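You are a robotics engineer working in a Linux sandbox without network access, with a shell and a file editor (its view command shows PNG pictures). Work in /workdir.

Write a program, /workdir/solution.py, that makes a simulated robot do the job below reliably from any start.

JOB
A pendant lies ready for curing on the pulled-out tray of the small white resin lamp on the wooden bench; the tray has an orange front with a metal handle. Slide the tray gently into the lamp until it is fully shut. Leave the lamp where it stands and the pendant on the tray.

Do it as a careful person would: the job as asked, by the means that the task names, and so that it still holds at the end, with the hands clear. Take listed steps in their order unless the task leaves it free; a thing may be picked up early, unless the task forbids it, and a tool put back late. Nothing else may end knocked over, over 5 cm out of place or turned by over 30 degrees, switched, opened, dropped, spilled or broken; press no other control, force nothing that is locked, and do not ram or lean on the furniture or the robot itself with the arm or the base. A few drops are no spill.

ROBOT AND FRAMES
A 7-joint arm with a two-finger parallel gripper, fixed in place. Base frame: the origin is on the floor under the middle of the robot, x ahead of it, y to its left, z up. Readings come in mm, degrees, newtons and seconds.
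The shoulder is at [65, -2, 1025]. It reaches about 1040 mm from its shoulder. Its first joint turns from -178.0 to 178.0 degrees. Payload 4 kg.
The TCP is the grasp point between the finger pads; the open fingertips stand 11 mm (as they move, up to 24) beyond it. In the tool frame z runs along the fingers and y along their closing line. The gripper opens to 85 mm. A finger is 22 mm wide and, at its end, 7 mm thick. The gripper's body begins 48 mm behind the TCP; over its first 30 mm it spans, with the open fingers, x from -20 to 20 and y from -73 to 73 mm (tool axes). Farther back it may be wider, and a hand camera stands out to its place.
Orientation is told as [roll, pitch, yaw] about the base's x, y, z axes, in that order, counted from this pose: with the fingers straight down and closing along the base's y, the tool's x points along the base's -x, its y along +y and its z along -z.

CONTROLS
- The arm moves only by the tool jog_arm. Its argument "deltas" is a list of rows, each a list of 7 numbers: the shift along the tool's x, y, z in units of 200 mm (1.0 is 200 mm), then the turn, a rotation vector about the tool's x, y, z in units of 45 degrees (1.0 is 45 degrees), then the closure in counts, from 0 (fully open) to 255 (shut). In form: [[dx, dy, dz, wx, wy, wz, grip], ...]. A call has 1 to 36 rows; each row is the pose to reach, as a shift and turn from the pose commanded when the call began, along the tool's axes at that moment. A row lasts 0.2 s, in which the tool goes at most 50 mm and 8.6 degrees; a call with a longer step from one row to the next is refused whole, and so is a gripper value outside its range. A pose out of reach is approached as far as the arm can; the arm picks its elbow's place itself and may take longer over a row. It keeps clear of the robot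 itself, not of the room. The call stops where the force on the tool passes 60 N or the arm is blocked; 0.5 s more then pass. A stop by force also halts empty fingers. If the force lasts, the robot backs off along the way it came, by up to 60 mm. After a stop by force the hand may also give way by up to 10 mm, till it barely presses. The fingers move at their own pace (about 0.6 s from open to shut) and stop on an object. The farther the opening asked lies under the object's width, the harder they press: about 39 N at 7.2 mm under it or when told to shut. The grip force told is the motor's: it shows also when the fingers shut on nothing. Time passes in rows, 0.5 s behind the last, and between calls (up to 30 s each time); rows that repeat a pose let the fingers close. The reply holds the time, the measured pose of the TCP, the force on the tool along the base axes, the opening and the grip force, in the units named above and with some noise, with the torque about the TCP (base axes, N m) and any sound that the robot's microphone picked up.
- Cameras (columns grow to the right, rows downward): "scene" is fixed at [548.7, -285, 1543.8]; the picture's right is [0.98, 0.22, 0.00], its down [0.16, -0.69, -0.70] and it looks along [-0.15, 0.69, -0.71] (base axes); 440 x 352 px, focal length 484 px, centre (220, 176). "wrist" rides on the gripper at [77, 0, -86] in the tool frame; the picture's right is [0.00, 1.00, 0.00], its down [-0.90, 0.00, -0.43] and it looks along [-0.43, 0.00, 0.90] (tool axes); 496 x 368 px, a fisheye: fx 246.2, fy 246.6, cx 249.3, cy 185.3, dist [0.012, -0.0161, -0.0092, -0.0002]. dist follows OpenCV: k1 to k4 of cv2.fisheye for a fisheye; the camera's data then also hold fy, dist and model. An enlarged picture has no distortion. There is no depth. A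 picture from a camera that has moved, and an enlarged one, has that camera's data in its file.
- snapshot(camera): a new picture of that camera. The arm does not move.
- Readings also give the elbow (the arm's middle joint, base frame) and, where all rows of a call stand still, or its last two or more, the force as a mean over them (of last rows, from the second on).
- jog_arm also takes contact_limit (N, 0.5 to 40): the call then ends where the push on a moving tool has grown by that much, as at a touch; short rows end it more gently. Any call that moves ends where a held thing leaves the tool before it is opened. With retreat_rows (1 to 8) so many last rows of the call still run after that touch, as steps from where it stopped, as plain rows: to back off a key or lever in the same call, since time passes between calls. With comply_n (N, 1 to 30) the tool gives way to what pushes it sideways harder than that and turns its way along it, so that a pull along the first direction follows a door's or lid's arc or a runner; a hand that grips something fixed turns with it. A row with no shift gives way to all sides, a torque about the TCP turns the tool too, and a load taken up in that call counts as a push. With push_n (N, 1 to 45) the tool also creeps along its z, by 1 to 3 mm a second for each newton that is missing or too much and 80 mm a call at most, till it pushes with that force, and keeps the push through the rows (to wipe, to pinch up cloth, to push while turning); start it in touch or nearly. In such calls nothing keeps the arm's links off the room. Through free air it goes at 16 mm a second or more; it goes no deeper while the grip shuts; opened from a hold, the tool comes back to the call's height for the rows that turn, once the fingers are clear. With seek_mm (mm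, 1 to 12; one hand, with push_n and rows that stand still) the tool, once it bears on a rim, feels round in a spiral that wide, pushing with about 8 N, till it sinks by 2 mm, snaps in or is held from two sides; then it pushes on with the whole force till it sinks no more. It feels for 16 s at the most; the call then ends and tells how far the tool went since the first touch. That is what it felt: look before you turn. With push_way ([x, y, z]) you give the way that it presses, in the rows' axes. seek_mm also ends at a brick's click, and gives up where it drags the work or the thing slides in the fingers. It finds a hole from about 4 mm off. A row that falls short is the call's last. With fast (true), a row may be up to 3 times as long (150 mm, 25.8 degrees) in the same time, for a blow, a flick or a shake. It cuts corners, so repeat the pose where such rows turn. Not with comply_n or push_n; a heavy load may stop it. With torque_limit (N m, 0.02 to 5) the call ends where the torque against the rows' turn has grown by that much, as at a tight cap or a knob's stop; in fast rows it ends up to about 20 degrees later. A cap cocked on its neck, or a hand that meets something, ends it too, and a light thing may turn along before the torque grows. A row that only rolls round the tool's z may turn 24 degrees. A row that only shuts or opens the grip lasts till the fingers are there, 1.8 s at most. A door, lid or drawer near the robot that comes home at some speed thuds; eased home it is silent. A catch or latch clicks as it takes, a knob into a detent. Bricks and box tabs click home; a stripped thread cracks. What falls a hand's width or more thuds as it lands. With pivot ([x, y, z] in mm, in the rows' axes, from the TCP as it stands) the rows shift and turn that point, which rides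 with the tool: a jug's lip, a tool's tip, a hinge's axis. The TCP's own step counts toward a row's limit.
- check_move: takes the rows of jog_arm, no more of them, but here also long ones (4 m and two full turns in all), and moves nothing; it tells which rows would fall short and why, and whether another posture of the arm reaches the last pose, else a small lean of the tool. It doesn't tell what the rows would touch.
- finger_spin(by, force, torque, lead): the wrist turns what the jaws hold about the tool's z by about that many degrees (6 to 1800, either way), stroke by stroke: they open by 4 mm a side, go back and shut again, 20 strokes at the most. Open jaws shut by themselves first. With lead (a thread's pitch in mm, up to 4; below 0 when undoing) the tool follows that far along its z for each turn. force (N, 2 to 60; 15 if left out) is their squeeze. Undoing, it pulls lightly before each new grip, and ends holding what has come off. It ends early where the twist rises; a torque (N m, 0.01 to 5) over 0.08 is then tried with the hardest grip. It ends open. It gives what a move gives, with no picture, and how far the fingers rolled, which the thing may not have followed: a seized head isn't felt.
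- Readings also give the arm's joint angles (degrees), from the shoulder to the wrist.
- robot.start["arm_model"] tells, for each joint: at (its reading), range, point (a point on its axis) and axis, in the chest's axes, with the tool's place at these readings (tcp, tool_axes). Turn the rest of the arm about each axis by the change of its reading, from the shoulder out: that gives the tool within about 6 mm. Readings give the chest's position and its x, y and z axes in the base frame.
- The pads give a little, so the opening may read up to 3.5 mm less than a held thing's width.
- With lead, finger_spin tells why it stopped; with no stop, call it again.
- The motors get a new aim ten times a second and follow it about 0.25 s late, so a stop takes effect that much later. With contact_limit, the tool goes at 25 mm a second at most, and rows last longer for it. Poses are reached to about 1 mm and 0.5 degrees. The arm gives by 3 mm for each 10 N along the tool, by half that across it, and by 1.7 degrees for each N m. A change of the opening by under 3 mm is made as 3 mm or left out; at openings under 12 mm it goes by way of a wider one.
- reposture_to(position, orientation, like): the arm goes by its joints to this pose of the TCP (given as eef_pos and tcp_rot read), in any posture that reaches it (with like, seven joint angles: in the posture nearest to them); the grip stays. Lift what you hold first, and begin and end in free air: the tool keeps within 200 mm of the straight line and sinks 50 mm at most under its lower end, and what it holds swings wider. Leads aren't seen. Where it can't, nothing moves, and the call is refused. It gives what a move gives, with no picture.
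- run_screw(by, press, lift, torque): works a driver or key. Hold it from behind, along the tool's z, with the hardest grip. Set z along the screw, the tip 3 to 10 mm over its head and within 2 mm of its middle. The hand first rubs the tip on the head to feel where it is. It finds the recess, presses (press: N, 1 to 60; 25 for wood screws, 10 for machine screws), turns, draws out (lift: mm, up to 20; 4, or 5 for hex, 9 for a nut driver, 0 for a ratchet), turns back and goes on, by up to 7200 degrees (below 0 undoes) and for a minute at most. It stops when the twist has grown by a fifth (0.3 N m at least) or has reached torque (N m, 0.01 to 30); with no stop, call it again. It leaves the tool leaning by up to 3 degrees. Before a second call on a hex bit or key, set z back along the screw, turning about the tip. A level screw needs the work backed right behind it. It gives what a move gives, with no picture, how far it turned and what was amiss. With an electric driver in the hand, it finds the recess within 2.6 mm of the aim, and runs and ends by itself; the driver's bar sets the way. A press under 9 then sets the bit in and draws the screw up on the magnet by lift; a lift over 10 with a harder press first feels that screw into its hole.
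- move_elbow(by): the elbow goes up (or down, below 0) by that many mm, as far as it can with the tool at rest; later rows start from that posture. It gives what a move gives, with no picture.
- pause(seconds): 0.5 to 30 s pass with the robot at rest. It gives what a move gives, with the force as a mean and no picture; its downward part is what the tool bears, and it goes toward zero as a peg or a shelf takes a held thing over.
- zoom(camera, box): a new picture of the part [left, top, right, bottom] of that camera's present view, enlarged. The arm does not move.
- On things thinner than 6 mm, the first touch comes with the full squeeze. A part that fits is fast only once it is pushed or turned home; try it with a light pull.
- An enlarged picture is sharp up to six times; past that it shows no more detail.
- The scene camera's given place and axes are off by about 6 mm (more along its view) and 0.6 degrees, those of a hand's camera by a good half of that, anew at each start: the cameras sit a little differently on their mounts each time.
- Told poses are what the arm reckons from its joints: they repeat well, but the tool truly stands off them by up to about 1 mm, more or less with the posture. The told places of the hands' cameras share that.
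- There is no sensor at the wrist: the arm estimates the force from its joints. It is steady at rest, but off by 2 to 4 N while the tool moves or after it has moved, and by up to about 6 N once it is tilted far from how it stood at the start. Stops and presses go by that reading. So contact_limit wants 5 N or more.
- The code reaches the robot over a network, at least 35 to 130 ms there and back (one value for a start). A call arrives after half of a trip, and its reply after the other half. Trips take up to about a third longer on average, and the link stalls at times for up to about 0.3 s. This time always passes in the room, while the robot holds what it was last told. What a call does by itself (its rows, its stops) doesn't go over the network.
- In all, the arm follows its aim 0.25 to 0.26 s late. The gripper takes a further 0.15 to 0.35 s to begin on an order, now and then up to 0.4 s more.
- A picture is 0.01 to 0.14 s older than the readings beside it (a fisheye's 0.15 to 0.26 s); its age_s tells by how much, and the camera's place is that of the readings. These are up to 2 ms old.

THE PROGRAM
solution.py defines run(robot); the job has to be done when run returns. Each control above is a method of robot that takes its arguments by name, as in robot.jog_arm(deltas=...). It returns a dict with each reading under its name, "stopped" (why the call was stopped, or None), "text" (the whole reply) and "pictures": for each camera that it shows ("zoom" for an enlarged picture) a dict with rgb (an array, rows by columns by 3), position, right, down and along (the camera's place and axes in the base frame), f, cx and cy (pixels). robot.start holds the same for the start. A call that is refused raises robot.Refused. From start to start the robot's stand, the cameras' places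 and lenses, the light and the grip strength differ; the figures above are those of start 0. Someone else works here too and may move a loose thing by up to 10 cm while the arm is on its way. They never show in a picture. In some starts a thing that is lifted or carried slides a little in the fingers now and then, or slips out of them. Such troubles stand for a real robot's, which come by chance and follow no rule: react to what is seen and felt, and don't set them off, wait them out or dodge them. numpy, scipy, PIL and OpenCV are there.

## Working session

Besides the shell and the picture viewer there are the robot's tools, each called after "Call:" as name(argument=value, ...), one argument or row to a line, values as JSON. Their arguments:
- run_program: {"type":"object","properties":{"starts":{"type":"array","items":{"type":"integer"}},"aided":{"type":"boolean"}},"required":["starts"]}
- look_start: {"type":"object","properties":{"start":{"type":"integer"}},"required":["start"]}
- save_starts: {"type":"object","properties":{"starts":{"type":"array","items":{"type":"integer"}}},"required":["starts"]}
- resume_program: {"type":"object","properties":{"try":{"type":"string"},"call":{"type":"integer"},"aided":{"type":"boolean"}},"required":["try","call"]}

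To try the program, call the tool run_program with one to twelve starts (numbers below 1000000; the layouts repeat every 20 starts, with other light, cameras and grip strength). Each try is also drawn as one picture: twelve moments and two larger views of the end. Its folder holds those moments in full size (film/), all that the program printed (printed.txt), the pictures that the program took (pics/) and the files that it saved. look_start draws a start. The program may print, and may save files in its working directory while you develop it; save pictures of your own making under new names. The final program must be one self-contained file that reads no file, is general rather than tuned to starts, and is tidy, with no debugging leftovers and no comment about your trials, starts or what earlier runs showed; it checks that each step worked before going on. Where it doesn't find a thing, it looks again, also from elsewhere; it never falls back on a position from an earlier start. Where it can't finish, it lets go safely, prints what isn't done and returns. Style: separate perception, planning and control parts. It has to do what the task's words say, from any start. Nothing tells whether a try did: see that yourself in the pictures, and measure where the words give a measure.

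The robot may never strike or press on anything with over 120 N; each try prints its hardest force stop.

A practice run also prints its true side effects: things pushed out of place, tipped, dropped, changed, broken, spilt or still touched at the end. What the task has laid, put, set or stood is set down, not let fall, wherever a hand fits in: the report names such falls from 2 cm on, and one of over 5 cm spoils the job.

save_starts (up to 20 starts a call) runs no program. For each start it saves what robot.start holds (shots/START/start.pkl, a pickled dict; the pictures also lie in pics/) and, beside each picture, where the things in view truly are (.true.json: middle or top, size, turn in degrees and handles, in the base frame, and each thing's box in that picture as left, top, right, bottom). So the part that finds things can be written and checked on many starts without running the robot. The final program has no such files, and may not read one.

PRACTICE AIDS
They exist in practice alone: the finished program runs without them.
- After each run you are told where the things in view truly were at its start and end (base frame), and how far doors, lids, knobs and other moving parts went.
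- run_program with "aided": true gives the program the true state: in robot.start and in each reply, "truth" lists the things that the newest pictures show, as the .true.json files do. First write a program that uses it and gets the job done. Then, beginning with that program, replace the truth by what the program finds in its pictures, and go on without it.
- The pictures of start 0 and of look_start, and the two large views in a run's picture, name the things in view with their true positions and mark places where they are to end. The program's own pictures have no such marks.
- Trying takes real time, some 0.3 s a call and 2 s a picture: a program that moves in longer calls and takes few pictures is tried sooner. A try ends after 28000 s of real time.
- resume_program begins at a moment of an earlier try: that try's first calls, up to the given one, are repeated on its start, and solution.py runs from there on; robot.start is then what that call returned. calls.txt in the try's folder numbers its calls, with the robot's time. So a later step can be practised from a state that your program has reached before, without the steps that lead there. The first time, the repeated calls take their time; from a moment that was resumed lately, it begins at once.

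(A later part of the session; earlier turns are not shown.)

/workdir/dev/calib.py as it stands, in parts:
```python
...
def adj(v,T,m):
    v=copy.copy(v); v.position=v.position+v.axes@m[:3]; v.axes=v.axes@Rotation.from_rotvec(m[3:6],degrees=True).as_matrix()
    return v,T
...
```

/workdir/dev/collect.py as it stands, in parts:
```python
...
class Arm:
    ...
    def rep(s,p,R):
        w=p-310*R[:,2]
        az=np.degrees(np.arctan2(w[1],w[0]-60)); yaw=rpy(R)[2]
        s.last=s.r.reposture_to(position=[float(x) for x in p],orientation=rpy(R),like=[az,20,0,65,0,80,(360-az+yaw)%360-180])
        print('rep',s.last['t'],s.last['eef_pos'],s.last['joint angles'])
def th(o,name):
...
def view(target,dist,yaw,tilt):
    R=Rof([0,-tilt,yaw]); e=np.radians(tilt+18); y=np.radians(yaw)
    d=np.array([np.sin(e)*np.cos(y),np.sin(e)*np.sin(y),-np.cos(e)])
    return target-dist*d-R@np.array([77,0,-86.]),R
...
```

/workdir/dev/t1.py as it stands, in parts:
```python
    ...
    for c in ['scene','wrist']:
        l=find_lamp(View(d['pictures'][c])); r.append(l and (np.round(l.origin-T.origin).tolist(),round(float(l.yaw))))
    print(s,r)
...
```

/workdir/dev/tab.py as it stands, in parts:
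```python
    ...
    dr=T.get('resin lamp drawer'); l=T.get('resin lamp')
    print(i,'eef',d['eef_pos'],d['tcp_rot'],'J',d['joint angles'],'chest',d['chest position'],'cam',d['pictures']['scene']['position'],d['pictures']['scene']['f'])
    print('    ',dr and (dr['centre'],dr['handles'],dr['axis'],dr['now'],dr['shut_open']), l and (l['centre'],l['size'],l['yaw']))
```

```bash
cd /workdir; cat > solution.py <<'E'
"""Slide the tray of the resin lamp shut, gently and without shifting the lamp.

The lamp slides on the bench under a few newtons, which is less than the arm can feel, so the
end of the tray's way is found by sight: a first stroke stops well short, the hand camera
measures the gap that is left, and a second stroke creeps just that much farther.

Lengths are in mm, angles in degrees. The lamp's frame has its origin on the bench under the
middle of the lamp's front face; x points into the lamp, y to the left of that and z up.
"""
from dataclasses import dataclass, replace
from itertools import combinations, product

import cv2
import numpy as np
from scipy.ndimage import gaussian_filter1d, map_coordinates
from scipy.optimize import least_squares
from scipy.spatial.transform import Rotation

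UP = np.array([0.0, 0.0, 1.0])


class Trouble(Exception):
    """The job cannot be carried on."""


def unit(vectors):
    return vectors / np.linalg.norm(vectors, axis=-1, keepdims=True)


def wrap(angle):
    return (angle + 180.0) % 360.0 - 180.0


def bearing(vector):
    return np.degrees(np.arctan2(vector[1], vector[0]))


def level(heading):
    return np.array([np.cos(np.radians(heading)), np.sin(np.radians(heading)), 0.0])


# ------------------------------------------------------------------------------------------
# The lamp's shape
# ------------------------------------------------------------------------------------------

@dataclass(frozen=True)
class Box:
    """A part of the lamp. Weighted by tint, its colour is brighter than what lies round it."""
    low: tuple
    high: tuple
    rounding: float
    tint: tuple
    slides: bool = False

    @property
    def corners(self):
        return np.array(list(product(*zip(self.low, self.high))))


DISPLAY = Box((29.7, 0.3, 95.1), (50.4, 59.5, 95.3), 0.0, (-1.0, 0.0, 0.0))
HOOD = Box((0.0, -98.9, 65.9), (167.8, 98.9, 95.1), 10.6, (0.0, 0.0, 1.0))
FRONT = Box((-7.5, -84.1, 10.4), (-1.5, 84.1, 61.1), 1.0, (1.0, -1.3, 0.0), slides=True)
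BUTTON, BUTTON_RADIUS = np.array([40.0, -60.0, 101.0]), 11.0
HANDLE, HANDLE_RADIUS = np.array([-35.0, 0.0, 35.0]), 3.5
TRAY_FLOOR, TRAY_HALF_WIDTH, TRAY_TRAVEL = 14.0, 60.0, 135.0


@dataclass(frozen=True)
class Lamp:
    """Where the lamp stands, and how far its tray is out."""
    origin: np.ndarray
    yaw: float
    gap: float = TRAY_TRAVEL

    @property
    def axes(self):
        return np.column_stack([level(self.yaw), level(self.yaw + 90.0), UP])

    @property
    def inward(self):
        return level(self.yaw)

    def to_base(self, points, slides=False):
        return self.origin + np.asarray(points) @ self.axes.T - slides * self.gap * self.inward

    def is_near(self, other, distance, angle):
        return (np.linalg.norm(self.origin - other.origin) < distance
                and abs(wrap(self.yaw - other.yaw)) < angle)


# ------------------------------------------------------------------------------------------
# Perception
# ------------------------------------------------------------------------------------------

class View:
    """A picture with its camera, pinhole or fisheye."""

    def __init__(self, picture):
        self.rgb = np.asarray(picture["rgb"], np.float32)
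        self.size = np.array(self.rgb.shape[1::-1])
        self.position = np.asarray(picture["position"], float)
        self.axes = np.column_stack([picture[name] for name in ("right", "down", "along")])
        self.focal = np.array([picture["f"], picture.get("fy", picture["f"])], float)
        self.centre = np.array([picture["cx"], picture["cy"]], float) - 0.5
        self.dist = picture["dist"] if picture.get("model") == "fisheye" else None

    def _bend(self, angle):
        return angle * (1 + sum(k * angle ** (2 * i + 2) for i, k in enumerate(self.dist)))

    def project(self, points, skew=(0.0, 0.0, 0.0)):
        """Pixels of base-frame points; skew is a small turn of the camera on its mount."""
        axes = self.axes @ Rotation.from_rotvec(skew, degrees=True).as_matrix()
        local = (np.atleast_2d(points) - self.position) @ axes
        if self.dist is None:
            plane = local[:, :2] / np.maximum(local[:, 2:], 1e-3)
        else:
            radius = np.maximum(np.linalg.norm(local[:, :2], axis=1, keepdims=True), 1e-9)
            plane = local[:, :2] / radius * self._bend(np.arctan2(radius, local[:, 2:]))
        return self.centre + self.focal * plane

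    def ray(self, pixel):
        plane = (np.asarray(pixel, float) - self.centre) / self.focal
        if self.dist is not None:
            radius = max(np.linalg.norm(plane), 1e-9)
            angles = np.linspace(0.0, 1.4, 200)
            plane = plane / radius * np.tan(np.interp(radius, self._bend(angles), angles))
        return self.axes @ unit(np.append(plane, 1.0))

    def shows(self, pixels):
        return np.all((pixels >= 1) & (pixels <= self.size - 2), axis=-1)

    def channels(self):
        return np.moveaxis(cv2.GaussianBlur(self.rgb, (0, 0), 0.8), 2, 0)

    def box_round(self, points, margin=14):
        pixels = self.project(points)
        low = np.clip(pixels.min(axis=0) - margin, 0, self.size - 2 * margin)
        high = np.clip(pixels.max(axis=0) + margin, 2 * margin, self.size)
        return [int(value) for value in (*low, *high)]


def sample(image, pixels):
    return map_coordinates(image, [pixels[..., 1], pixels[..., 0]], order=1, mode="nearest")


def closing(image, size):
    return cv2.morphologyEx(image, cv2.MORPH_CLOSE, np.ones((size, size), np.uint8))


def blobs(mask, smallest, marked=None):
    """Centres and areas of a mask's patches; with marked, of those that hold some such pixels."""
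    count, labels, stats, centres = cv2.connectedComponentsWithStats(mask)
    areas = stats[:, cv2.CC_STAT_AREA]
    marks = areas if marked is None else np.bincount(labels.ravel(), marked.ravel(), count)
    return [(centres[i], areas[i]) for i in range(1, count)
            if areas[i] >= smallest and marks[i] > 0.08 * areas[i]]


def mark_candidates(view):
    """Patches that may be the purple button, and ones that may be the cyan-lettered display."""
    red, green, blue = view.channels()
    purple = (blue > 1.22 * green + 6) & (red > 1.08 * green + 3) & (blue > red)
    ground = closing(np.minimum(red, blue), 55)
    dark = (red < 0.6 * ground) & (ground > 90)
    cyan = np.minimum(green, blue) > 1.15 * red + 8
    return (blobs(closing(purple.astype(np.uint8), 5), 12),
            blobs(closing(dark.astype(np.uint8), 3), 30, cyan))


def lamp_from_marks(view, button_pixel, display_pixel):
    """The upright lamp whose button and display lie on the rays through these pixels."""
    span = DISPLAY.corners.mean(axis=0) - BUTTON
    rays = [view.ray(button_pixel), view.ray(display_pixel)]
    if max(ray[2] for ray in rays) > -0.2:
        return None
    to_button, to_display = (ray / -ray[2] for ray in rays)
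    spread, offset = (to_display - to_button)[:2], -span[2] * to_display[:2]
    terms = [spread @ spread, 2 * spread @ offset, offset @ offset - span[:2] @ span[:2]]
    drop = max(np.roots(terms).real, default=0.0)
    if drop < 50.0:
        return None
    lamp = Lamp(np.zeros(3), wrap(bearing(drop * spread + offset) - bearing(span)))
    return replace(lamp, origin=view.position + drop * to_button - lamp.to_base(BUTTON))


def find_lamp(view):
    """The lamp's rough pose, from a button and a display of fitting sizes on a white hood."""
    hood_points = [(x, y, HOOD.high[2]) for x in (18, 70, 95) for y in (-75, -25, 25, 75)]
    channels = view.channels()
    best, least_misfit = None, 1.0
    for (button, button_area), (display, display_area) in product(*mark_candidates(view)):
        lamp = lamp_from_marks(view, button, display)
        if lamp is None:
            continue
        corners = view.project(lamp.to_base(DISPLAY.corners)).astype(np.float32)
        radius = BUTTON_RADIUS * view.focal[0] / np.linalg.norm(lamp.to_base(BUTTON) - view.position)
        expected = np.array([np.pi * radius ** 2, cv2.contourArea(cv2.convexHull(corners))])
        misfit = np.abs(np.log([button_area, display_area] / np.maximum(expected, 1.0))).sum()
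        pixels = view.project(lamp.to_base(hood_points))
        colours = np.array([sample(channel, pixels) for channel in channels])
        white = colours.min(axis=0) > np.maximum(0.72 * colours.max(axis=0), 90)
        if white.mean() >= 0.7 and misfit < least_misfit:
            best, least_misfit = lamp, misfit
    return best


def outline(box, lamp, view):
    """The edges of a part's silhouette: points, outward directions and run, in the lamp's frame."""
    eye = (view.position - lamp.to_base(np.zeros(3), box.slides)) @ lamp.axes
    core = np.array([np.add(box.low, box.rounding), np.subtract(box.high, box.rounding)])
    edges = []
    for faces, sides in product(combinations(range(3), 2), product((0, 1), repeat=2)):
        axis = 3 - sum(faces)
        length = core[1, axis] - core[0, axis]
        corner, normal = core[0].copy(), np.zeros(3)
        for face, side in zip(faces, sides):
            corner[face], normal[face] = core[side, face], 2 * side - 1
        faces_in_sight = np.sum((eye - corner) * normal > box.rounding)
        if faces_in_sight != 1 or length < 8:
            continue
        along = np.eye(3)[axis]
        places = length * np.linspace(0.08, 0.92, int(np.clip(length / 4, 8, 30)))
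        points = corner + np.outer(places, along)
        outward = unit(np.cross(along, points - eye))
        outward *= np.sign(outward @ normal)[:, None]
        edges.append((points + box.rounding * outward, outward, along))
    return edges


def trace(view, lamp, box, reach, skew):
    """Outline points of a part, each with the nearby edge pixel, its normal and whether it is clear."""
    image = view.rgb @ np.float32(box.tint)
    traced = []
    for points, outward, along in outline(box, lamp, view):
        pixels, ahead, outside = (view.project(lamp.to_base(points + shift, box.slides), skew)
                                  for shift in (0.0, along, outward))
        normals = unit(ahead - pixels)[:, ::-1] * [1, -1]
        scale = np.sum((outside - pixels) * normals, axis=1)
        normals *= np.sign(scale)[:, None]
        half = max(2.0, reach * np.abs(scale).mean())
        steps = np.arange(-half - 3, half + 3, 0.25)
        profiles = sample(image, pixels[:, None] + steps[:, None] * normals[:, None])
        falls = -4 * gaussian_filter1d(profiles, 3.0, axis=1, order=1, mode="nearest")
        nearby = np.argmax(falls * np.exp(-0.5 * (steps / half) ** 2), axis=1)
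        falls[np.abs(np.arange(len(steps)) - nearby[:, None]) > 3] = 0.0
        offsets = steps[np.argmax(falls, axis=1)]
        clear = view.shows(pixels) & (falls.max(axis=1) > 4.0) & (np.abs(offsets) < half)
        traced.append((points, pixels + offsets[:, None] * normals, normals, clear))
    return [np.concatenate(column) for column in zip(*traced)]


def fit_parts(view, lamp, parts):
    """The lamp fitted to the parts' edges, and the share of each outline that bears the fit out."""
    def lamp_of(state):
        return Lamp(state[:3].copy(), state[3], state[4])

    def misses(state, box, points, pixels, normals, clear):
        modelled = view.project(lamp_of(state).to_base(points[clear], box.slides), state[5:])
        return np.sum((modelled - pixels[clear]) * normals[clear], axis=1)

    def residuals(state, traces):
        priors = [0.01 * (state[4] - lamp.gap), *(3.0 * state[5:])]
        return np.concatenate([priors, *(misses(state, *traced) for traced in traces)])

    state = np.array([*lamp.origin, lamp.yaw, lamp.gap, 0.0, 0.0, 0.0])
    for reach, softness in ((6.0, 2.0), (4.0, 1.0), (2.0, 0.5), (1.5, 0.4)):
        traces = [(box, *trace(view, lamp_of(state), box, reach, state[5:])) for box in parts]
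        state = least_squares(residuals, state, loss="cauchy", f_scale=softness, args=(traces,)).x
    support = [np.sum(np.abs(misses(state, *traced)) < 1.0) / len(traced[1]) for traced in traces]
    return lamp_of(state), support


def orangeness(view):
    red, green, _ = view.channels()
    return np.clip(5.0 * (red - green) / (red + 10.0) - 1.3, 0.0, 1.0)


def front_contrast(view, orange, lamp, slack):
    """For each edge of the tray's front: how much more orange it is just inside than outside."""
    contrasts = []
    for points, outward, _ in outline(FRONT, lamp, view):
        inside, outside = (view.project(lamp.to_base(points + shift * outward, slides=True))
                           for shift in (-slack, slack))
        contrasts.append(np.mean((sample(orange, inside) - sample(orange, outside)) * view.shows(inside)))
    return contrasts


def measure_lamp(view, rough):
    """The lamp's exact pose and the tray's gap; None if the picture does not bear them out."""
    lamp, _ = fit_parts(view, rough, (DISPLAY, HOOD))
    orange = orangeness(view)
    lamp = max((replace(lamp, gap=gap) for gap in np.arange(-9.0, TRAY_TRAVEL + 15.0, 1.5)),
               key=lambda trial: sum(front_contrast(view, orange, trial, 2.5)))
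    lamp, support = fit_parts(view, lamp, (DISPLAY, HOOD, FRONT))
    if np.all(np.greater(support, (0.7, 0.45, 0.55))) and -2.0 < lamp.gap < TRAY_TRAVEL + 8.0:
        return lamp
    return None


def front_is_in_place(view, lamp):
    """Whether the tray's front is where it was measured. Glare may wash out one of its edges."""
    return np.sum(np.greater(front_contrast(view, orangeness(view), lamp, 6.0), 0.3)) >= 3


def pendant_is_on_tray(view, lamp):
    """Whether some gold shows on the part of the tray's floor that is out of the lamp."""
    spots = product(np.arange(25.0 - lamp.gap, 0.0), np.arange(-TRAY_HALF_WIDTH, TRAY_HALF_WIDTH))
    points = np.array([(x, y, TRAY_FLOOR) for x, y in spots]).reshape(-1, 3)
    pixels = view.project(lamp.to_base(points))
    red, green, blue = (sample(channel, pixels) for channel in view.channels())
    return np.sum(np.minimum(red, green) > 1.2 * blue + 12) > 60


# ------------------------------------------------------------------------------------------
# Planning
# ------------------------------------------------------------------------------------------

FINGERS_DOWN = np.diag([-1.0, 1.0, -1.0])
FINGER_HALF_SIZE = np.array([11.0, 7.0])    # of the shut fingers, along the tool's x and y
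PUSH_HEIGHT = 4.0                           # of the TCP over the handle's bar
STAND_OFF = 25.0                            # between fingers and handle, before and after a stroke
HOVER_HEIGHT = 65.0                         # over the line of the stroke
FIRST_GAP = 18.0                            # that the first stroke leaves; covers the camera's error
CREEP_LENGTH = 11.0                         # the slow end of the closing stroke
SEATING = 1.8                               # aimed past the stop; the arm's give takes it up
SHUT_GAP = 0.6                              # what a shut tray may measure


@dataclass(frozen=True)
class Pose:
    position: np.ndarray
    axes: np.ndarray

    def shifted(self, shift):
        return Pose(self.position + shift, self.axes)


@dataclass(frozen=True)
class Stroke:
    """A push along the tray's runners; one that is meant to end at the stop closes."""
    start: Pose
    end: Pose
    inward: np.ndarray
    closes: bool


def hand_axes(heading, tilt):
    """Fingers down and leaning by tilt toward the heading, the camera behind them."""
    return Rotation.from_euler("xyz", [0.0, -tilt, heading], degrees=True).as_matrix() @ FINGERS_DOWN


class Planner:
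    """Chooses poses for looking and pushing that the arm can take with its elbow up."""

    def __init__(self, start):
        joints = np.array(start["arm_model"]["point"])
        shoulder, elbow, wrist = joints[1], joints[3], joints[5]
        self.shoulder = np.array(start["chest position"]) + shoulder
        self.span = 0.975 * (np.linalg.norm(elbow - shoulder) + np.linalg.norm(wrist - elbow))
        self.hand_length = np.linalg.norm(start["arm_model"]["tcp"] - wrist)
        self.travel_height = self.shoulder[2] + 175.0
        tool, camera = pose_of(start), View(start["pictures"]["wrist"])
        self.camera_place = (camera.position - tool.position) @ tool.axes
        # Things are framed somewhat above the picture's middle, clear of the fingers.
        self.sight_line = unit(camera.axes @ [0.0, -0.14, 1.0]) @ tool.axes

    def _wrist(self, pose):
        return pose.position - self.hand_length * pose.axes[:, 2] - self.shoulder

    def posture(self, pose):
        """Joint angles near the elbow-up posture of a pose."""
        swing = bearing(self._wrist(pose))
        return [swing, 20.0, 0.0, 65.0, 0.0, 80.0, wrap(180.0 - swing + bearing(-pose.axes[:, 0]))]

    def can_reach(self, pose):
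        return 300.0 < np.linalg.norm(self._wrist(pose)) < self.span and abs(self.posture(pose)[6]) < 165.0

    def _aimed(self, target, distance, axes):
        return Pose(target - axes @ (distance * self.sight_line + self.camera_place), axes)

    def survey_poses(self, hint):
        """High poses that look over the space before the robot, first toward the hint."""
        headings = [0.0, 40.0, -40.0, 80.0, -80.0]
        if hint is not None:
            headings.insert(0, bearing(hint.origin - self.shoulder))
        return [self._aimed(self.shoulder + 600.0 * level(heading) - 75.0 * UP, 450.0,
                            hand_axes(heading - 25.0, 25.0)) for heading in headings]

    def _hands(self, lamp):
        """Ways to hold the hand: square to the tray first, then ones that spare the arm's reach."""
        side = 1.0 if wrap(bearing(lamp.origin - self.shoulder) - lamp.yaw) > 0 else -1.0
        return [hand_axes(lamp.yaw + side * swing, tilt)
                for swing, tilt in ((0, 20), (20, 25), (0, 32), (40, 35), (-25, 25))]

    def view_poses(self, lamp):
        """Poses from which the hand camera sees the hood and the tray's front."""
        target, distance = lamp.to_base([-lamp.gap / 3.0, 0.0, 65.0]), 205.0 + 0.63 * lamp.gap
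        poses = [self._aimed(target, distance, axes) for axes in self._hands(lamp)]
        return [pose for pose in poses if self.can_reach(pose)]

    @staticmethod
    def _touching(lamp, axes):
        """The pose in which the side of the shut fingers touches the middle of the handle."""
        normal = unit(np.cross(axes[:, 2], lamp.axes[:, 1]))
        apart = FINGER_HALF_SIZE @ np.abs(normal @ axes[:, :2]) + HANDLE_RADIUS
        behind = (apart + PUSH_HEIGHT * normal[2]) / (normal @ lamp.inward)
        return Pose(lamp.to_base(HANDLE, slides=True) + PUSH_HEIGHT * UP - behind * lamp.inward, axes)

    def first_stroke(self, lamp):
        """A stroke planned by sight alone, which therefore stays short of the stop."""
        for axes in self._hands(lamp):
            touch = self._touching(lamp, axes)
            start, short, home = (touch.shifted(way * lamp.inward)
                                  for way in (-STAND_OFF, lamp.gap - FIRST_GAP, lamp.gap))
            if all(self.can_reach(pose.shifted(rise * UP))
                   for pose in (start, home) for rise in (0.0, HOVER_HEIGHT)):
                return Stroke(start, short, lamp.inward, closes=False)
        raise Trouble("the tray's handle is out of reach")

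    def closing_stroke(self, lamp, deepest):
        """From where the fingers have been already, the stop is at least the measured gap away."""
        touch = self._touching(lamp, deepest.axes)
        ahead = max(0.0, (deepest.position - touch.position) @ lamp.inward)
        return Stroke(deepest.shifted(-(STAND_OFF + ahead) * lamp.inward),
                      deepest.shifted((lamp.gap + SEATING) * lamp.inward), lamp.inward, closes=True)


# ------------------------------------------------------------------------------------------
# Control
# ------------------------------------------------------------------------------------------

OPEN, SHUT = 0, 255
ROW_TIME, MOST_ROWS = 0.2, 36
FREE_SPEED, NEAR_SPEED, PUSH_SPEED, CREEP_SPEED = 130.0, 50.0, 20.0, 1.6    # mm/s
TURN_SPEED = 25.0                                                           # degrees/s
TOUCH_FORCE, PUSH_FORCE = 8.0, 6.0                                          # N


def pose_of(reading):
    turn = Rotation.from_euler("xyz", reading["tcp_rot"], degrees=True)
    return Pose(np.array(reading["eef_pos"], float), turn.as_matrix() @ FINGERS_DOWN)


class Arm:
    """The robot's controls, in base-frame poses."""

    def __init__(self, robot):
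        self.robot = robot
        self.reading = robot.start
        self.grip = OPEN

    @property
    def pose(self):
        return pose_of(self.reading)

    def _way_to(self, goal):
        here = self.pose
        turn = Rotation.from_matrix(here.axes.T @ goal.axes).as_rotvec(degrees=True)
        return (goal.position - here.position) @ here.axes, turn

    def _arrived(self, goal):
        shift, turn = self._way_to(goal)
        return not self.reading["stopped"] and np.linalg.norm(shift) < 6.0 and np.linalg.norm(turn) < 3.0

    def _jog(self, shift, turn, shares, **options):
        rows = [[*(share * shift / 200.0).tolist(), *(share * turn / 45.0).tolist(), self.grip]
                for share in shares]
        self.reading = self.robot.jog_arm(deltas=rows, **options)

    def move(self, goal, speed=FREE_SPEED, force=None):
        """Go straight to a pose; tells whether it got there. With force, a touch ends the move."""
        shift, turn = self._way_to(goal)
        seconds = max(np.linalg.norm(shift) / speed, np.linalg.norm(turn) / TURN_SPEED, ROW_TIME)
        calls = int(np.ceil(seconds / ROW_TIME / MOST_ROWS))
        rows = int(np.ceil(seconds / ROW_TIME / calls))
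        shares = np.arange(1, rows + 1) / rows
        if speed > PUSH_SPEED:
            shares = shares ** 2 * (3.0 - 2.0 * shares)
        for remaining in range(calls, 0, -1):
            shift, turn = self._way_to(goal)
            self._jog(shift, turn, shares / remaining, **({"contact_limit": force} if force else {}))
            if self.reading["stopped"]:
                break
        return self._arrived(goal)

    def reposture(self, goal, joints):
        """Go to a pose by the joints, through free air; tells whether it got there."""
        angles = Rotation.from_matrix(goal.axes @ FINGERS_DOWN).as_euler("xyz", degrees=True)
        try:
            self.reading = self.robot.reposture_to(position=goal.position.tolist(),
                                                   orientation=angles.tolist(),
                                                   like=[float(angle) for angle in joints])
        except self.robot.Refused:
            return False
        return self._arrived(goal)

    def travel(self, goal, joints):
        """Go straight if the wrist need not unwind on the way, else by the joints."""
        if abs(joints[6] - self.reading["joint angles"][6]) < 90.0:
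            return self.move(goal)
        return self.reposture(goal, joints)

    def rise_to(self, height):
        """Go straight up, as far toward the height as the arm can."""
        if self.pose.position[2] < height:
            self.move(self.pose.shifted((height - self.pose.position[2]) * UP))

    def set_grip(self, grip):
        """Open or shut the empty fingers; tells whether they got there."""
        self.grip = grip
        self._jog(np.zeros(3), np.zeros(3), [0.0] * 3)
        width = self.reading["grip_width"]
        return width < 5.0 if grip == SHUT else width > 75.0

    def look(self, camera):
        self.reading = self.robot.pause(seconds=0.5)
        return View(self.robot.snapshot(camera=camera)["pictures"][camera])

    def zoom(self, camera, box):
        return View(self.robot.zoom(camera=camera, box=box)["pictures"]["zoom"])


# ------------------------------------------------------------------------------------------
# The job
# ------------------------------------------------------------------------------------------

MOST_STROKES = 7


class Job:
    def __init__(self, robot):
        self.arm = Arm(robot)
        self.planner = Planner(robot.start)
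        self.pendant_seen = False

    def search(self):
        """Find the lamp roughly, from a safe height."""
        self.arm.rise_to(self.planner.travel_height)
        hint = find_lamp(self.arm.look("scene"))
        for pose in self.planner.survey_poses(hint):
            if self.arm.reposture(pose, self.planner.posture(pose)):
                lamp = find_lamp(self.arm.look("wrist")) or find_lamp(self.arm.look("scene"))
                if lamp is not None:
                    return lamp
        raise Trouble("the lamp was not found")

    def measure_from_here(self):
        """The lamp as the hand camera sees it now: roughly and exactly, either may be None."""
        wide = self.arm.look("wrist")
        rough = find_lamp(wide)
        if rough is None:
            return None, None
        corners = np.vstack([rough.to_base(box.corners, box.slides) for box in (HOOD, FRONT)])
        close = self.arm.zoom("wrist", wide.box_round(corners))
        lamp = measure_lamp(close, rough)
        if lamp is not None and not self.pendant_seen:
            self.pendant_seen = pendant_is_on_tray(close, lamp)
        return rough, lamp

    def measure(self, expected):
        """Measure lamp and tray from close by; failing that, from other sides or after a new search."""
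        for attempt in range(6):
            poses = self.planner.view_poses(expected)
            if not poses:
                raise Trouble("the lamp is out of reach")
            pose = poses[attempt % len(poses)]
            arrived = self.arm.travel(pose, self.planner.posture(pose))
            rough, lamp = self.measure_from_here() if arrived else (None, None)
            if lamp is not None:
                return lamp
            expected = rough or self.search()
        raise Trouble("the tray could not be made out")

    def hover(self, lamp, stroke):
        """Go over the stroke's start; tells whether the tray is still where it was measured."""
        pose = stroke.start.shifted(HOVER_HEIGHT * UP)
        if not self.arm.travel(pose, self.planner.posture(pose)):
            raise Trouble("the hand could not be brought before the tray")
        return front_is_in_place(self.arm.look("wrist"), lamp)

    def push(self, stroke):
        """Make the stroke and lift the hand clear. Gives the deepest pose, None if it never began."""
        arm = self.arm
        try:
            if not (arm.set_grip(SHUT) and arm.move(stroke.start, NEAR_SPEED, TOUCH_FORCE)):
                return None
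            if not stroke.closes:
                arm.move(stroke.end, PUSH_SPEED, PUSH_FORCE)
            elif arm.move(stroke.end.shifted(-CREEP_LENGTH * stroke.inward), PUSH_SPEED, PUSH_FORCE):
                arm.move(stroke.end, CREEP_SPEED, TOUCH_FORCE)
            deepest = Pose(arm.pose.position, stroke.end.axes)
            arm.move(deepest.shifted(-STAND_OFF * stroke.inward), NEAR_SPEED)
            return deepest
        finally:
            arm.rise_to(stroke.start.position[2] + HOVER_HEIGHT)
            arm.set_grip(OPEN)

    def shut_tray(self):
        """Push and measure in turn until the tray is seen to be shut."""
        first = lamp = self.measure(self.search())
        deepest = None
        for _ in range(MOST_STROKES):
            if lamp.gap < SHUT_GAP:
                break
            if deepest is None:
                stroke = self.planner.first_stroke(lamp)
            else:
                stroke = self.planner.closing_stroke(lamp, deepest)
            expected = lamp
            if self.hover(lamp, stroke):
                deepest = self.push(stroke)
                if deepest is not None:
                    pushed = (deepest.position - stroke.start.position) @ stroke.inward - STAND_OFF
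                    expected = replace(lamp, gap=np.clip(lamp.gap - pushed, 0.0, lamp.gap))
            before, lamp = lamp, self.measure(expected)
            if not lamp.is_near(before, 8.0, 3.0):
                deepest = None
        if lamp.gap >= SHUT_GAP:
            raise Trouble(f"the tray is still {lamp.gap:.1f} mm open")
        return np.linalg.norm((lamp.origin - first.origin)[:2])

    def withdraw(self):
        """Draw the hand back along its fingers, away from the lamp."""
        here = self.arm.pose
        if here.position[2] < self.planner.travel_height - 60.0:
            self.arm.move(here.shifted(-70.0 * here.axes[:, 2] + 30.0 * here.axes[:, 0]))


def run(robot):
    job = Job(robot)
    try:
        shift = job.shut_tray()
        print(f"The tray is shut; the lamp is seen within {np.ceil(shift):.0f} mm of where it stood.")
        if not job.pendant_seen:
            print("Not confirmed: the pendant was not made out on the tray.")
    except (Trouble, robot.Refused) as trouble:
        print(f"Not done: the tray is not known to be shut ({trouble}).")
    job.withdraw()
E
cat > dev/t3.py <<'E'
import sys,glob,pickle,json,time; sys.path.insert(0,'.')
from solution import *
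import solution as S
def truth(T):
    d=[t for t in T if t['name']=='resin lamp drawer'][0]
    u=np.array([1,-1,0])/2**.5
    o=(np.array(d['centre'])+np.array(d['handles'][0])+u*84.3)/2+u*(d['now']-49.3); o[2]=880
    return Lamp(o,-45.,d['now'])
def e(l,T): return l and '%d,%d,%d/%d'%(*np.round(l.origin-T.origin),round(l.yaw+45))
if __name__=='__main__':
  for s in range(20):
    d=pickle.load(open(f'shots/{s}/start.pkl','rb')); T=truth(json.load(open(f'shots/{s}/pics/000_scene.true.json'))['things'])
    print(s,[e(find_lamp(View(d['pictures'][c])),T) for c in ['scene','wrist']],end='; ')
  print()
  for f in sorted(glob.glob('runs/005_*/data.pkl')):
    D=pickle.load(open(f,'rb')); r=[]
    r=[e(find_lamp(View(D[k]['pic'])),truth(D[k]['truth'])) for k in ['survey','open_f']]
    for k in ['open','open_side','near','shut']:
        v=View(D[k]['pic']); T=truth(D[k]['truth']); l=find_lamp(View(D['open_f']['pic']) if k=='open' else v); t=time.time(); l=measure_lamp(v,l); t=time.time()-t
        r.append(l and (e(l,T),round(float(l.gap-T.gap),2),' '.join('%.2f'%x for x in fit_parts(v,l,(DISPLAY,HOOD,FRONT))[1]),int(pendant_is_on_tray(v,l))))
    print(f[9:16],*r,round(t,1))
E
python3 dev/t3.py
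```

```text
0 ['-3,-5,-4/0', None]; 1 ['-2,1,4/0', '9,0,-7/0']; 2 ['9,6,26/1', None]; 3 ['-1,2,7/-1', None]; 4 ['-4,2,5/0', None]; 5 ['-13,-5,-9/1', None]; 6 ['5,-6,0/0', None]; 7 ['9,15,7/-1', None]; 8 ['-8,-3,-10/-1', '-2,0,2/-1']; 9 ['14,5,6/0', None]; 10 ['2,2,13/0', None]; 11 ['-5,6,11/-1', None]; 12 ['0,-8,13/1', '0,2,1/1']; 13 ['4,11,5/0', None]; 14 [None, None]; 15 [None, None]; 16 ['-4,10,1/0', '4,-5,-3/0']; 17 ['3,3,3/0', None]; 18 ['8,5,8/0', None]; 19 [None, '4,-6,0/0']; Traceback (most recent call last):
  File "/workdir/dev/t3.py", line 19, in <module>
    v=View(D[k]['pic']); T=truth(D[k]['truth']); l=find_lamp(View(D['open_f']['pic']) if k=='open' else v); t=time.time(); l=measure_lamp(v,l); t=time.time()-t
                                                                                                                             ~~~~~~~~~~~~^^^^^
  File "/workdir/solution.py", line 290, in measure_lamp
    lamp, _ = fit_parts(view, rough, (DISPLAY, HOOD))
              ~~~~~~~~~^^^^^^^^^^^^^^^^^^^^^^^^^^^^^^
  File "/workdir/solution.py", line 265, in fit_parts
    state = np.array([*lamp.origin, lamp.yaw, lamp.gap, 0.0, 0.0, 0.0])
                       ^^^^^^^^^^^
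AttributeError: 'NoneType' object has no attribute 'origin'
```

```bash
cd /workdir; cat > dev/t4.py <<'E'
import sys; sys.path.insert(0,'dev')
from t3 import *
def diag(v,T):
    bs,ds=mark_candidates(v)
    pb=v.project(T.to_base(BUTTON))[0]; pd=v.project(T.to_base(DISPLAY.corners.mean(0)))[0]
    if not v.shows(pb) or not v.shows(pd): return 'out'
    b=[x for x in bs if np.linalg.norm(x[0]-pb)<14]; d=[x for x in ds if np.linalg.norm(x[0]-pd)<14]
    rb=np.pi*(BUTTON_RADIUS*v.focal[0]/np.linalg.norm(T.to_base(BUTTON)-v.position))**2
    rd=cv2.contourArea(cv2.convexHull(v.project(T.to_base(DISPLAY.corners)).astype(np.float32)))
    return '%s b%s d%s n%d/%d'%('ok' if find_lamp(v) else 'NO',[round(float(x[1]/rb),2) for x in b],[round(float(x[1]/rd),2) for x in d],len(bs),len(ds))
if __name__=='__main__':
  for f in sorted(glob.glob('runs/005_*/data.pkl')):
    D=pickle.load(open(f,'rb'))
    print(f[9:16],*[diag(View(D[k]['pic']),truth(D[k]['truth'])) for k in ['survey','open_f','open_side','near']],sep=' | ')
  r=[]
  for s in range(20):
    d=pickle.load(open(f'shots/{s}/start.pkl','rb')); T=truth(json.load(open(f'shots/{s}/pics/000_scene.true.json'))['things'])
    r.append(diag(View(d['pictures']['scene']),T))
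  print(*r,sep=' | ')
E
python3 dev/t4.py
```

```text
start0/ | NO b[0.23] d[0.89] n1/3 | NO b[0.46] d[0.45] n1/2 | ok b[0.71] d[0.76] n1/1 | ok b[0.74] d[0.72, 0.02] n1/2
start1/ | ok b[0.63] d[1.0] n1/3 | ok b[0.65] d[1.06] n1/2 | ok b[0.83] d[0.99] n1/1 | ok b[0.89] d[0.97] n1/1
start10 | ok b[0.47] d[0.91] n1/2 | ok b[0.51] d[0.94] n1/3 | ok b[0.77] d[0.86] n1/1 | ok b[0.77] d[0.85] n1/1
start12 | ok b[0.51] d[1.03] n1/2 | ok b[0.57] d[1.02] n1/2 | ok b[0.87] d[0.96] n1/1 | ok b[0.94] d[1.01] n1/1
start15 | ok b[0.62] d[0.97] n1/2 | ok b[0.63] d[0.97] n1/1 | ok b[0.83] d[0.92] n1/1 | ok b[0.88] d[0.91] n1/1
start16 | NO b[0.34] d[0.88] n1/2 | ok b[0.46] d[0.87] n1/2 | ok b[0.83] d[0.91] n1/1 | ok b[0.85] d[0.81] n1/1
start3/ | NO b[0.3] d[0.93] n1/2 | ok b[0.54] d[0.91] n1/1 | ok b[0.66] d[0.83] n1/1 | ok b[0.74] d[0.85] n1/1
start4/ | ok b[0.62] d[1.02] n1/3 | ok b[0.7] d[1.05] n1/1 | ok b[0.84] d[1.02] n1/1 | ok b[0.88] d[0.95] n1/1
start7/ | ok b[0.6] d[0.97] n1/2 | ok b[0.66] d[0.98] n1/1 | ok b[0.81] d[1.0] n1/1 | ok b[0.84] d[0.94] n1/1
start8/ | NO b[0.28] d[0.96] n1/3 | ok b[0.59] d[0.97] n1/1 | ok b[0.73] d[0.83] n1/1 | ok b[0.83] d[0.92] n1/1
ok b[1.11] d[1.06] n1/1 | ok b[0.74] d[0.98] n1/1 | ok b[1.0] d[1.09] n1/1 | ok b[0.55] d[1.0] n1/2 | ok b[0.73] d[0.93] n1/4 | ok b[0.98] d[0.9] n1/1 | ok b[0.9] d[1.0] n1/1 | ok b[0.81] d[1.04] n1/1 | ok b[0.5] d[0.95] n1/3 | ok b[1.01] d[1.08] n1/1 | ok b[0.87] d[0.99] n1/1 | ok b[0.59] d[1.01] n1/4 | ok b[0.73] d[1.0] n1/1 | ok b[0.95] d[1.01] n1/2 | out | out | ok b[0.61] d[1.0] n1/4 | ok b[1.06] d[1.1] n1/1 | ok b[0.97] d[1.0] n1/1 | NO b[] d[] n0/1
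```

```bash
cd /workdir; python3 - <<'E'
s=open('solution.py').read()
old=s[s.index("    purple = (blue > 1.22"):s.index("def lamp_from_marks")]
new='''    purple = (blue - green > 18) & (red - green > 6) & (blue > red)
    cyan = np.minimum(green, blue) > 1.12 * red + 8
    ground = closing(np.minimum(red, blue), 55)
    display = ((red < 0.62 * ground) | cyan) & (ground > 80)
    return (blobs(closing(purple.astype(np.uint8), 5), 12),
            blobs(closing(display.astype(np.uint8), 3), 30, cyan))


'''
s=s.replace(old,new)
s=s.replace("misfit = np.abs(np.log([button_area, display_area] / np.maximum(expected, 1.0))).sum()","misfit = np.abs(np.log([button_area, display_area] / np.maximum(expected, 1.0))) @ [0.5, 1.0]")
s=s.replace("np.maximum(0.72 * colours.max(axis=0), 90)","np.maximum(0.7 * colours.max(axis=0), 80)")
open('solution.py','w').write(s)
E
python3 dev/t4.py | cut -c1-700; python3 dev/t3.py
```

```text
start0/ | ok b[0.86] d[0.9] n1/2 | ok b[0.76] d[0.75] n1/2 | ok b[0.8] d[0.95] n1/1 | ok b[0.91] d[0.77, 0.02] n1/2
start1/ | ok b[0.99] d[1.03] n1/4 | ok b[0.89] d[1.06] n1/2 | ok b[0.89] d[1.04] n1/1 | ok b[0.95] d[1.06] n1/1
start10 | ok b[0.91] d[0.93] n1/2 | ok b[0.85] d[0.94] n1/2 | ok b[0.84] d[0.95] n1/1 | ok b[0.88] d[0.96] n1/1
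start12 | ok b[1.09] d[1.04] n1/2 | ok b[0.92] d[1.03] n1/2 | ok b[0.95] d[1.07] n1/1 | ok b[1.01] d[1.11] n1/1
start15 | ok b[0.98] d[0.99] n1/3 | ok b[0.9] d[0.98] n1/2 | ok b[0.88] d[1.01] n1/1 | ok b[0.93] d[1.03] n1/1
start16 | ok b[0.93] d[0.9] n1/2 | ok b[0.86] d[0.89] n1/2 | ok b[0.91] d[1.01] n1/1 | ok b[0.95] d[0.89] n1/1
start3/ | ok b[0.83] d[0.95] n1/2 | ok b[0.7] d[0.93] n1/2 | ok b[0.81] d[0.95] n1/1 | ok b[0.86] d[0.97] n1/1
start4/ | ok b[0.92] d[1.03] n1/2 | ok b[0.87] d[1.06] n1/2 | ok b[0.87] d[1.03] n1/1 | ok b[0.93] d[1.02] n1/1
start7/ | ok b[0.93] d[0.99] n1/3 | ok b[0.81] d[0.98] n1/3 | ok b[0.85] d[1.02] n1/1 | ok b[0.88] d[1.05] n1/1
start8/ | ok b[0.88] d[0.98] n1/2 | ok b[0.76] d[0.97] n1/2 | ok b[0.86] d[1.02] n1/1 | ok b[0.93] d[1.01] n1/1
ok b[1.27] d[1.08] n1/1 | ok b[0.74] d[0.98] n1/1 | ok b[1.13] d[1.1] n1/1 | ok b[0.79] d[1.01] n1/2 | ok b[0.9] d[0.94] n1/4 | ok b[1.16] d[0.91] n1/1 | ok b[1.07] d[1.03] n1/2 | ok b[0.9] d[1.05] n1/1 | ok b[0.8] d[0.96] n1/4 | ok b[1.16] d[1.08] n1/1 | ok b[1.02] d[1.02] n1/1 | ok b[0.77] d[1.01] n1/5 | ok b[1.0] d[1.01] n1/1 | ok b[1.13] d[1.02] n1/2 | out | out | ok b[0.85] d[1.01] n1/5 | ok b[1.21] d[1.1] n1/1 | ok b[1.14] d[1.05] n1/1 | NO b[] d[] n0/2
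0 ['-3,-4,-4/0', None]; 1 ['-2,1,4/0', '15,2,-11/1']; 2 ['9,6,25/1', None]; 3 ['5,-1,3/0', None]; 4 ['-5,3,6/0', None]; 5 ['-12,-5,-8/1', None]; 6 ['4,-5,-1/-1', None]; 7 ['9,16,8/-1', None]; 8 ['-5,-7,-13/2', '8,0,-4/1']; 9 ['14,6,8/0', None]; 10 ['3,5,15/0', None]; 11 ['-4,3,10/0', '23,-9,-13/-1']; 12 ['4,3,4/0', '3,2,-1/1']; 13 ['4,13,8/0', None]; 14 [None, None]; 15 [None, None]; 16 ['-5,11,2/1', '6,-5,-4/0']; 17 ['3,3,3/0', None]; 18 ['10,4,11/-1', None]; 19 [None, '9,-8,-4/1']; 
start0/ 5,-1,-1/1 3,0,1/1 ('1,4,0/0', -0.26, '1.00 1.00 0.95', 1) ('3,3,-2/0', 1.55, '0.98 0.87 0.87', 1) ('0,3,-1/0', -0.04, '1.00 0.90 0.80', 0) ('0,3,-1/0', -0.14, '1.00 0.93 0.93', 0) 0.3
start1/ 6,-3,-9/0 -1,-1,-1/1 ('0,0,2/0', -0.23, '1.00 1.00 0.95', 1) ('-2,-2,3/-1', -0.65, '1.00 0.79 0.89', 1) ('0,0,0/-1', 0.1, '1.00 0.90 0.80', 0) ('0,1,0/0', 0.15, '1.00 0.92 0.95', 0) 0.3
start10 13,-1,-8/2 6,0,-1/2 ('8,0,0/1', -0.3, '1.00 1.00 0.95', 1) ('7,4,0/0', -0.41, '1.00 0.78 0.92', 1) ('8,0,-4/1', -0.02, '1.00 0.87 0.80', 0) ('7,-1,-3/0', 0.03, '1.00 0.89 0.95', 0) 0.3
start12 -5,2,1/1 -4,3,4/1 ('-4,7,5/0', -0.3, '1.00 1.00 0.95', 1) ('-6,2,2/0', 0.62, '1.00 0.68 0.93', 1) ('-4,4,3/0', 0.07, '1.00 0.93 0.81', 0) ('-4,5,3/0', 0.0, '1.00 0.94 0.95', 0) 0.2
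start15 5,-4,-7/1 -2,-3,1/2 ('-1,-1,3/0', -0.23, '1.00 1.00 0.95', 1) ('-1,-2,3/0', -0.56, '1.00 0.76 0.90', 1) ('0,-2,1/0', 0.06, '1.00 0.93 0.79', 0) ('0,-1,1/0', -0.01, '1.00 0.96 0.95', 0) 0.2
start16 5,-7,-7/0 -1,-2,1/1 ('-1,-2,0/0', -0.16, '1.00 1.00 0.95', 1) ('-2,-4,0/0', -0.62, '1.00 0.77 0.89', 1) ('-1,-2,-2/-1', -0.01, '1.00 0.88 0.80', 0) ('-1,-3,-2/-1', -0.15, '1.00 0.79 0.95', 0) 0.2
start3/ 7,-7,-6/1 5,-7,-3/0 ('4,-4,0/0', -0.24, '1.00 1.00 0.95', 1) ('8,-2,-1/0', 1.51, '1.00 0.82 0.88', 1) ('4,-3,-2/0', -0.02, '1.00 0.79 0.80', 0) ('4,-5,-1/0', -0.13, '1.00 0.76 0.95', 0) 0.3
start4/ 4,-4,-3/0 -1,-3,2/0 ('-1,-2,2/0', -0.24, '1.00 1.00 0.95', 1) ('-1,-3,4/0', -0.7, '1.00 0.79 0.86', 1) ('0,-3,-1/0', -0.01, '1.00 0.95 0.81', 0) ('0,-3,-1/0', -0.1, '1.00 0.98 0.95', 0) 0.3
start7/ 5,1,-5/1 2,1,-2/0 ('1,2,-1/1', -0.25, '1.00 1.00 0.95', 1) ('1,2,0/1', -0.66, '1.00 0.76 0.89', 1) ('0,-1,-4/0', 0.15, '1.00 0.88 0.80', 0) ('1,0,-4/0', 0.23, '1.00 0.90 0.95', 0) 0.3
start8/ 0,0,-3/1 -4,4,4/2 ('-3,4,4/0', -0.3, '1.00 1.00 0.95', 1) ('-4,2,1/0', 0.87, '1.00 0.68 0.90', 1) ('-3,4,2/-1', -0.04, '1.00 0.91 0.81', 0) ('-2,4,2/-1', -0.12, '1.00 0.82 0.95', 0) 0.2
```

```bash
cd /workdir; cp solution.py dev/clean.py; cat > dev/logwrap.txt <<'E'


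_run = run
_log = open("log.txt", "w")
class _R:
    def __init__(s, r): s._r = r; s.start = r.start; s.Refused = r.Refused
    def __getattr__(s, n):
        def f(**k):
            o = getattr(s._r, n)(**k)
            if n in ("jog_arm", "reposture_to"):
                print(n[:3], len(k.get("deltas", [])), k.get("contact_limit"), o["t"], o["eef_pos"], o["tcp_rot"], o["contact_force"], o["grip_width"], o["joint angles"], o["stopped"], [l for l in o["text"].split("\n") if "heard" in l or "out of reach" in l], file=_log, flush=True)
            return o
        return f
_m = measure_lamp
def measure_lamp(v, r):
    l = _m(v, r); print("MEAS", l and (np.round(l.origin, 1).tolist(), round(float(l.yaw), 2), round(float(l.gap), 2), np.round(fit_parts(v, l, (DISPLAY, HOOD, FRONT))[1], 2).tolist()), file=_log, flush=True); return l
_f = front_is_in_place
def front_is_in_place(v, l):
    r = _f(v, l); print("PLACE", r, np.round(front_contrast(v, orangeness(v), l, 6.0), 2), file=_log, flush=True); return r
def run(robot): _run(_R(robot))
E
cat dev/clean.py dev/logwrap.txt > solution.py
```

```text
(no output)
```

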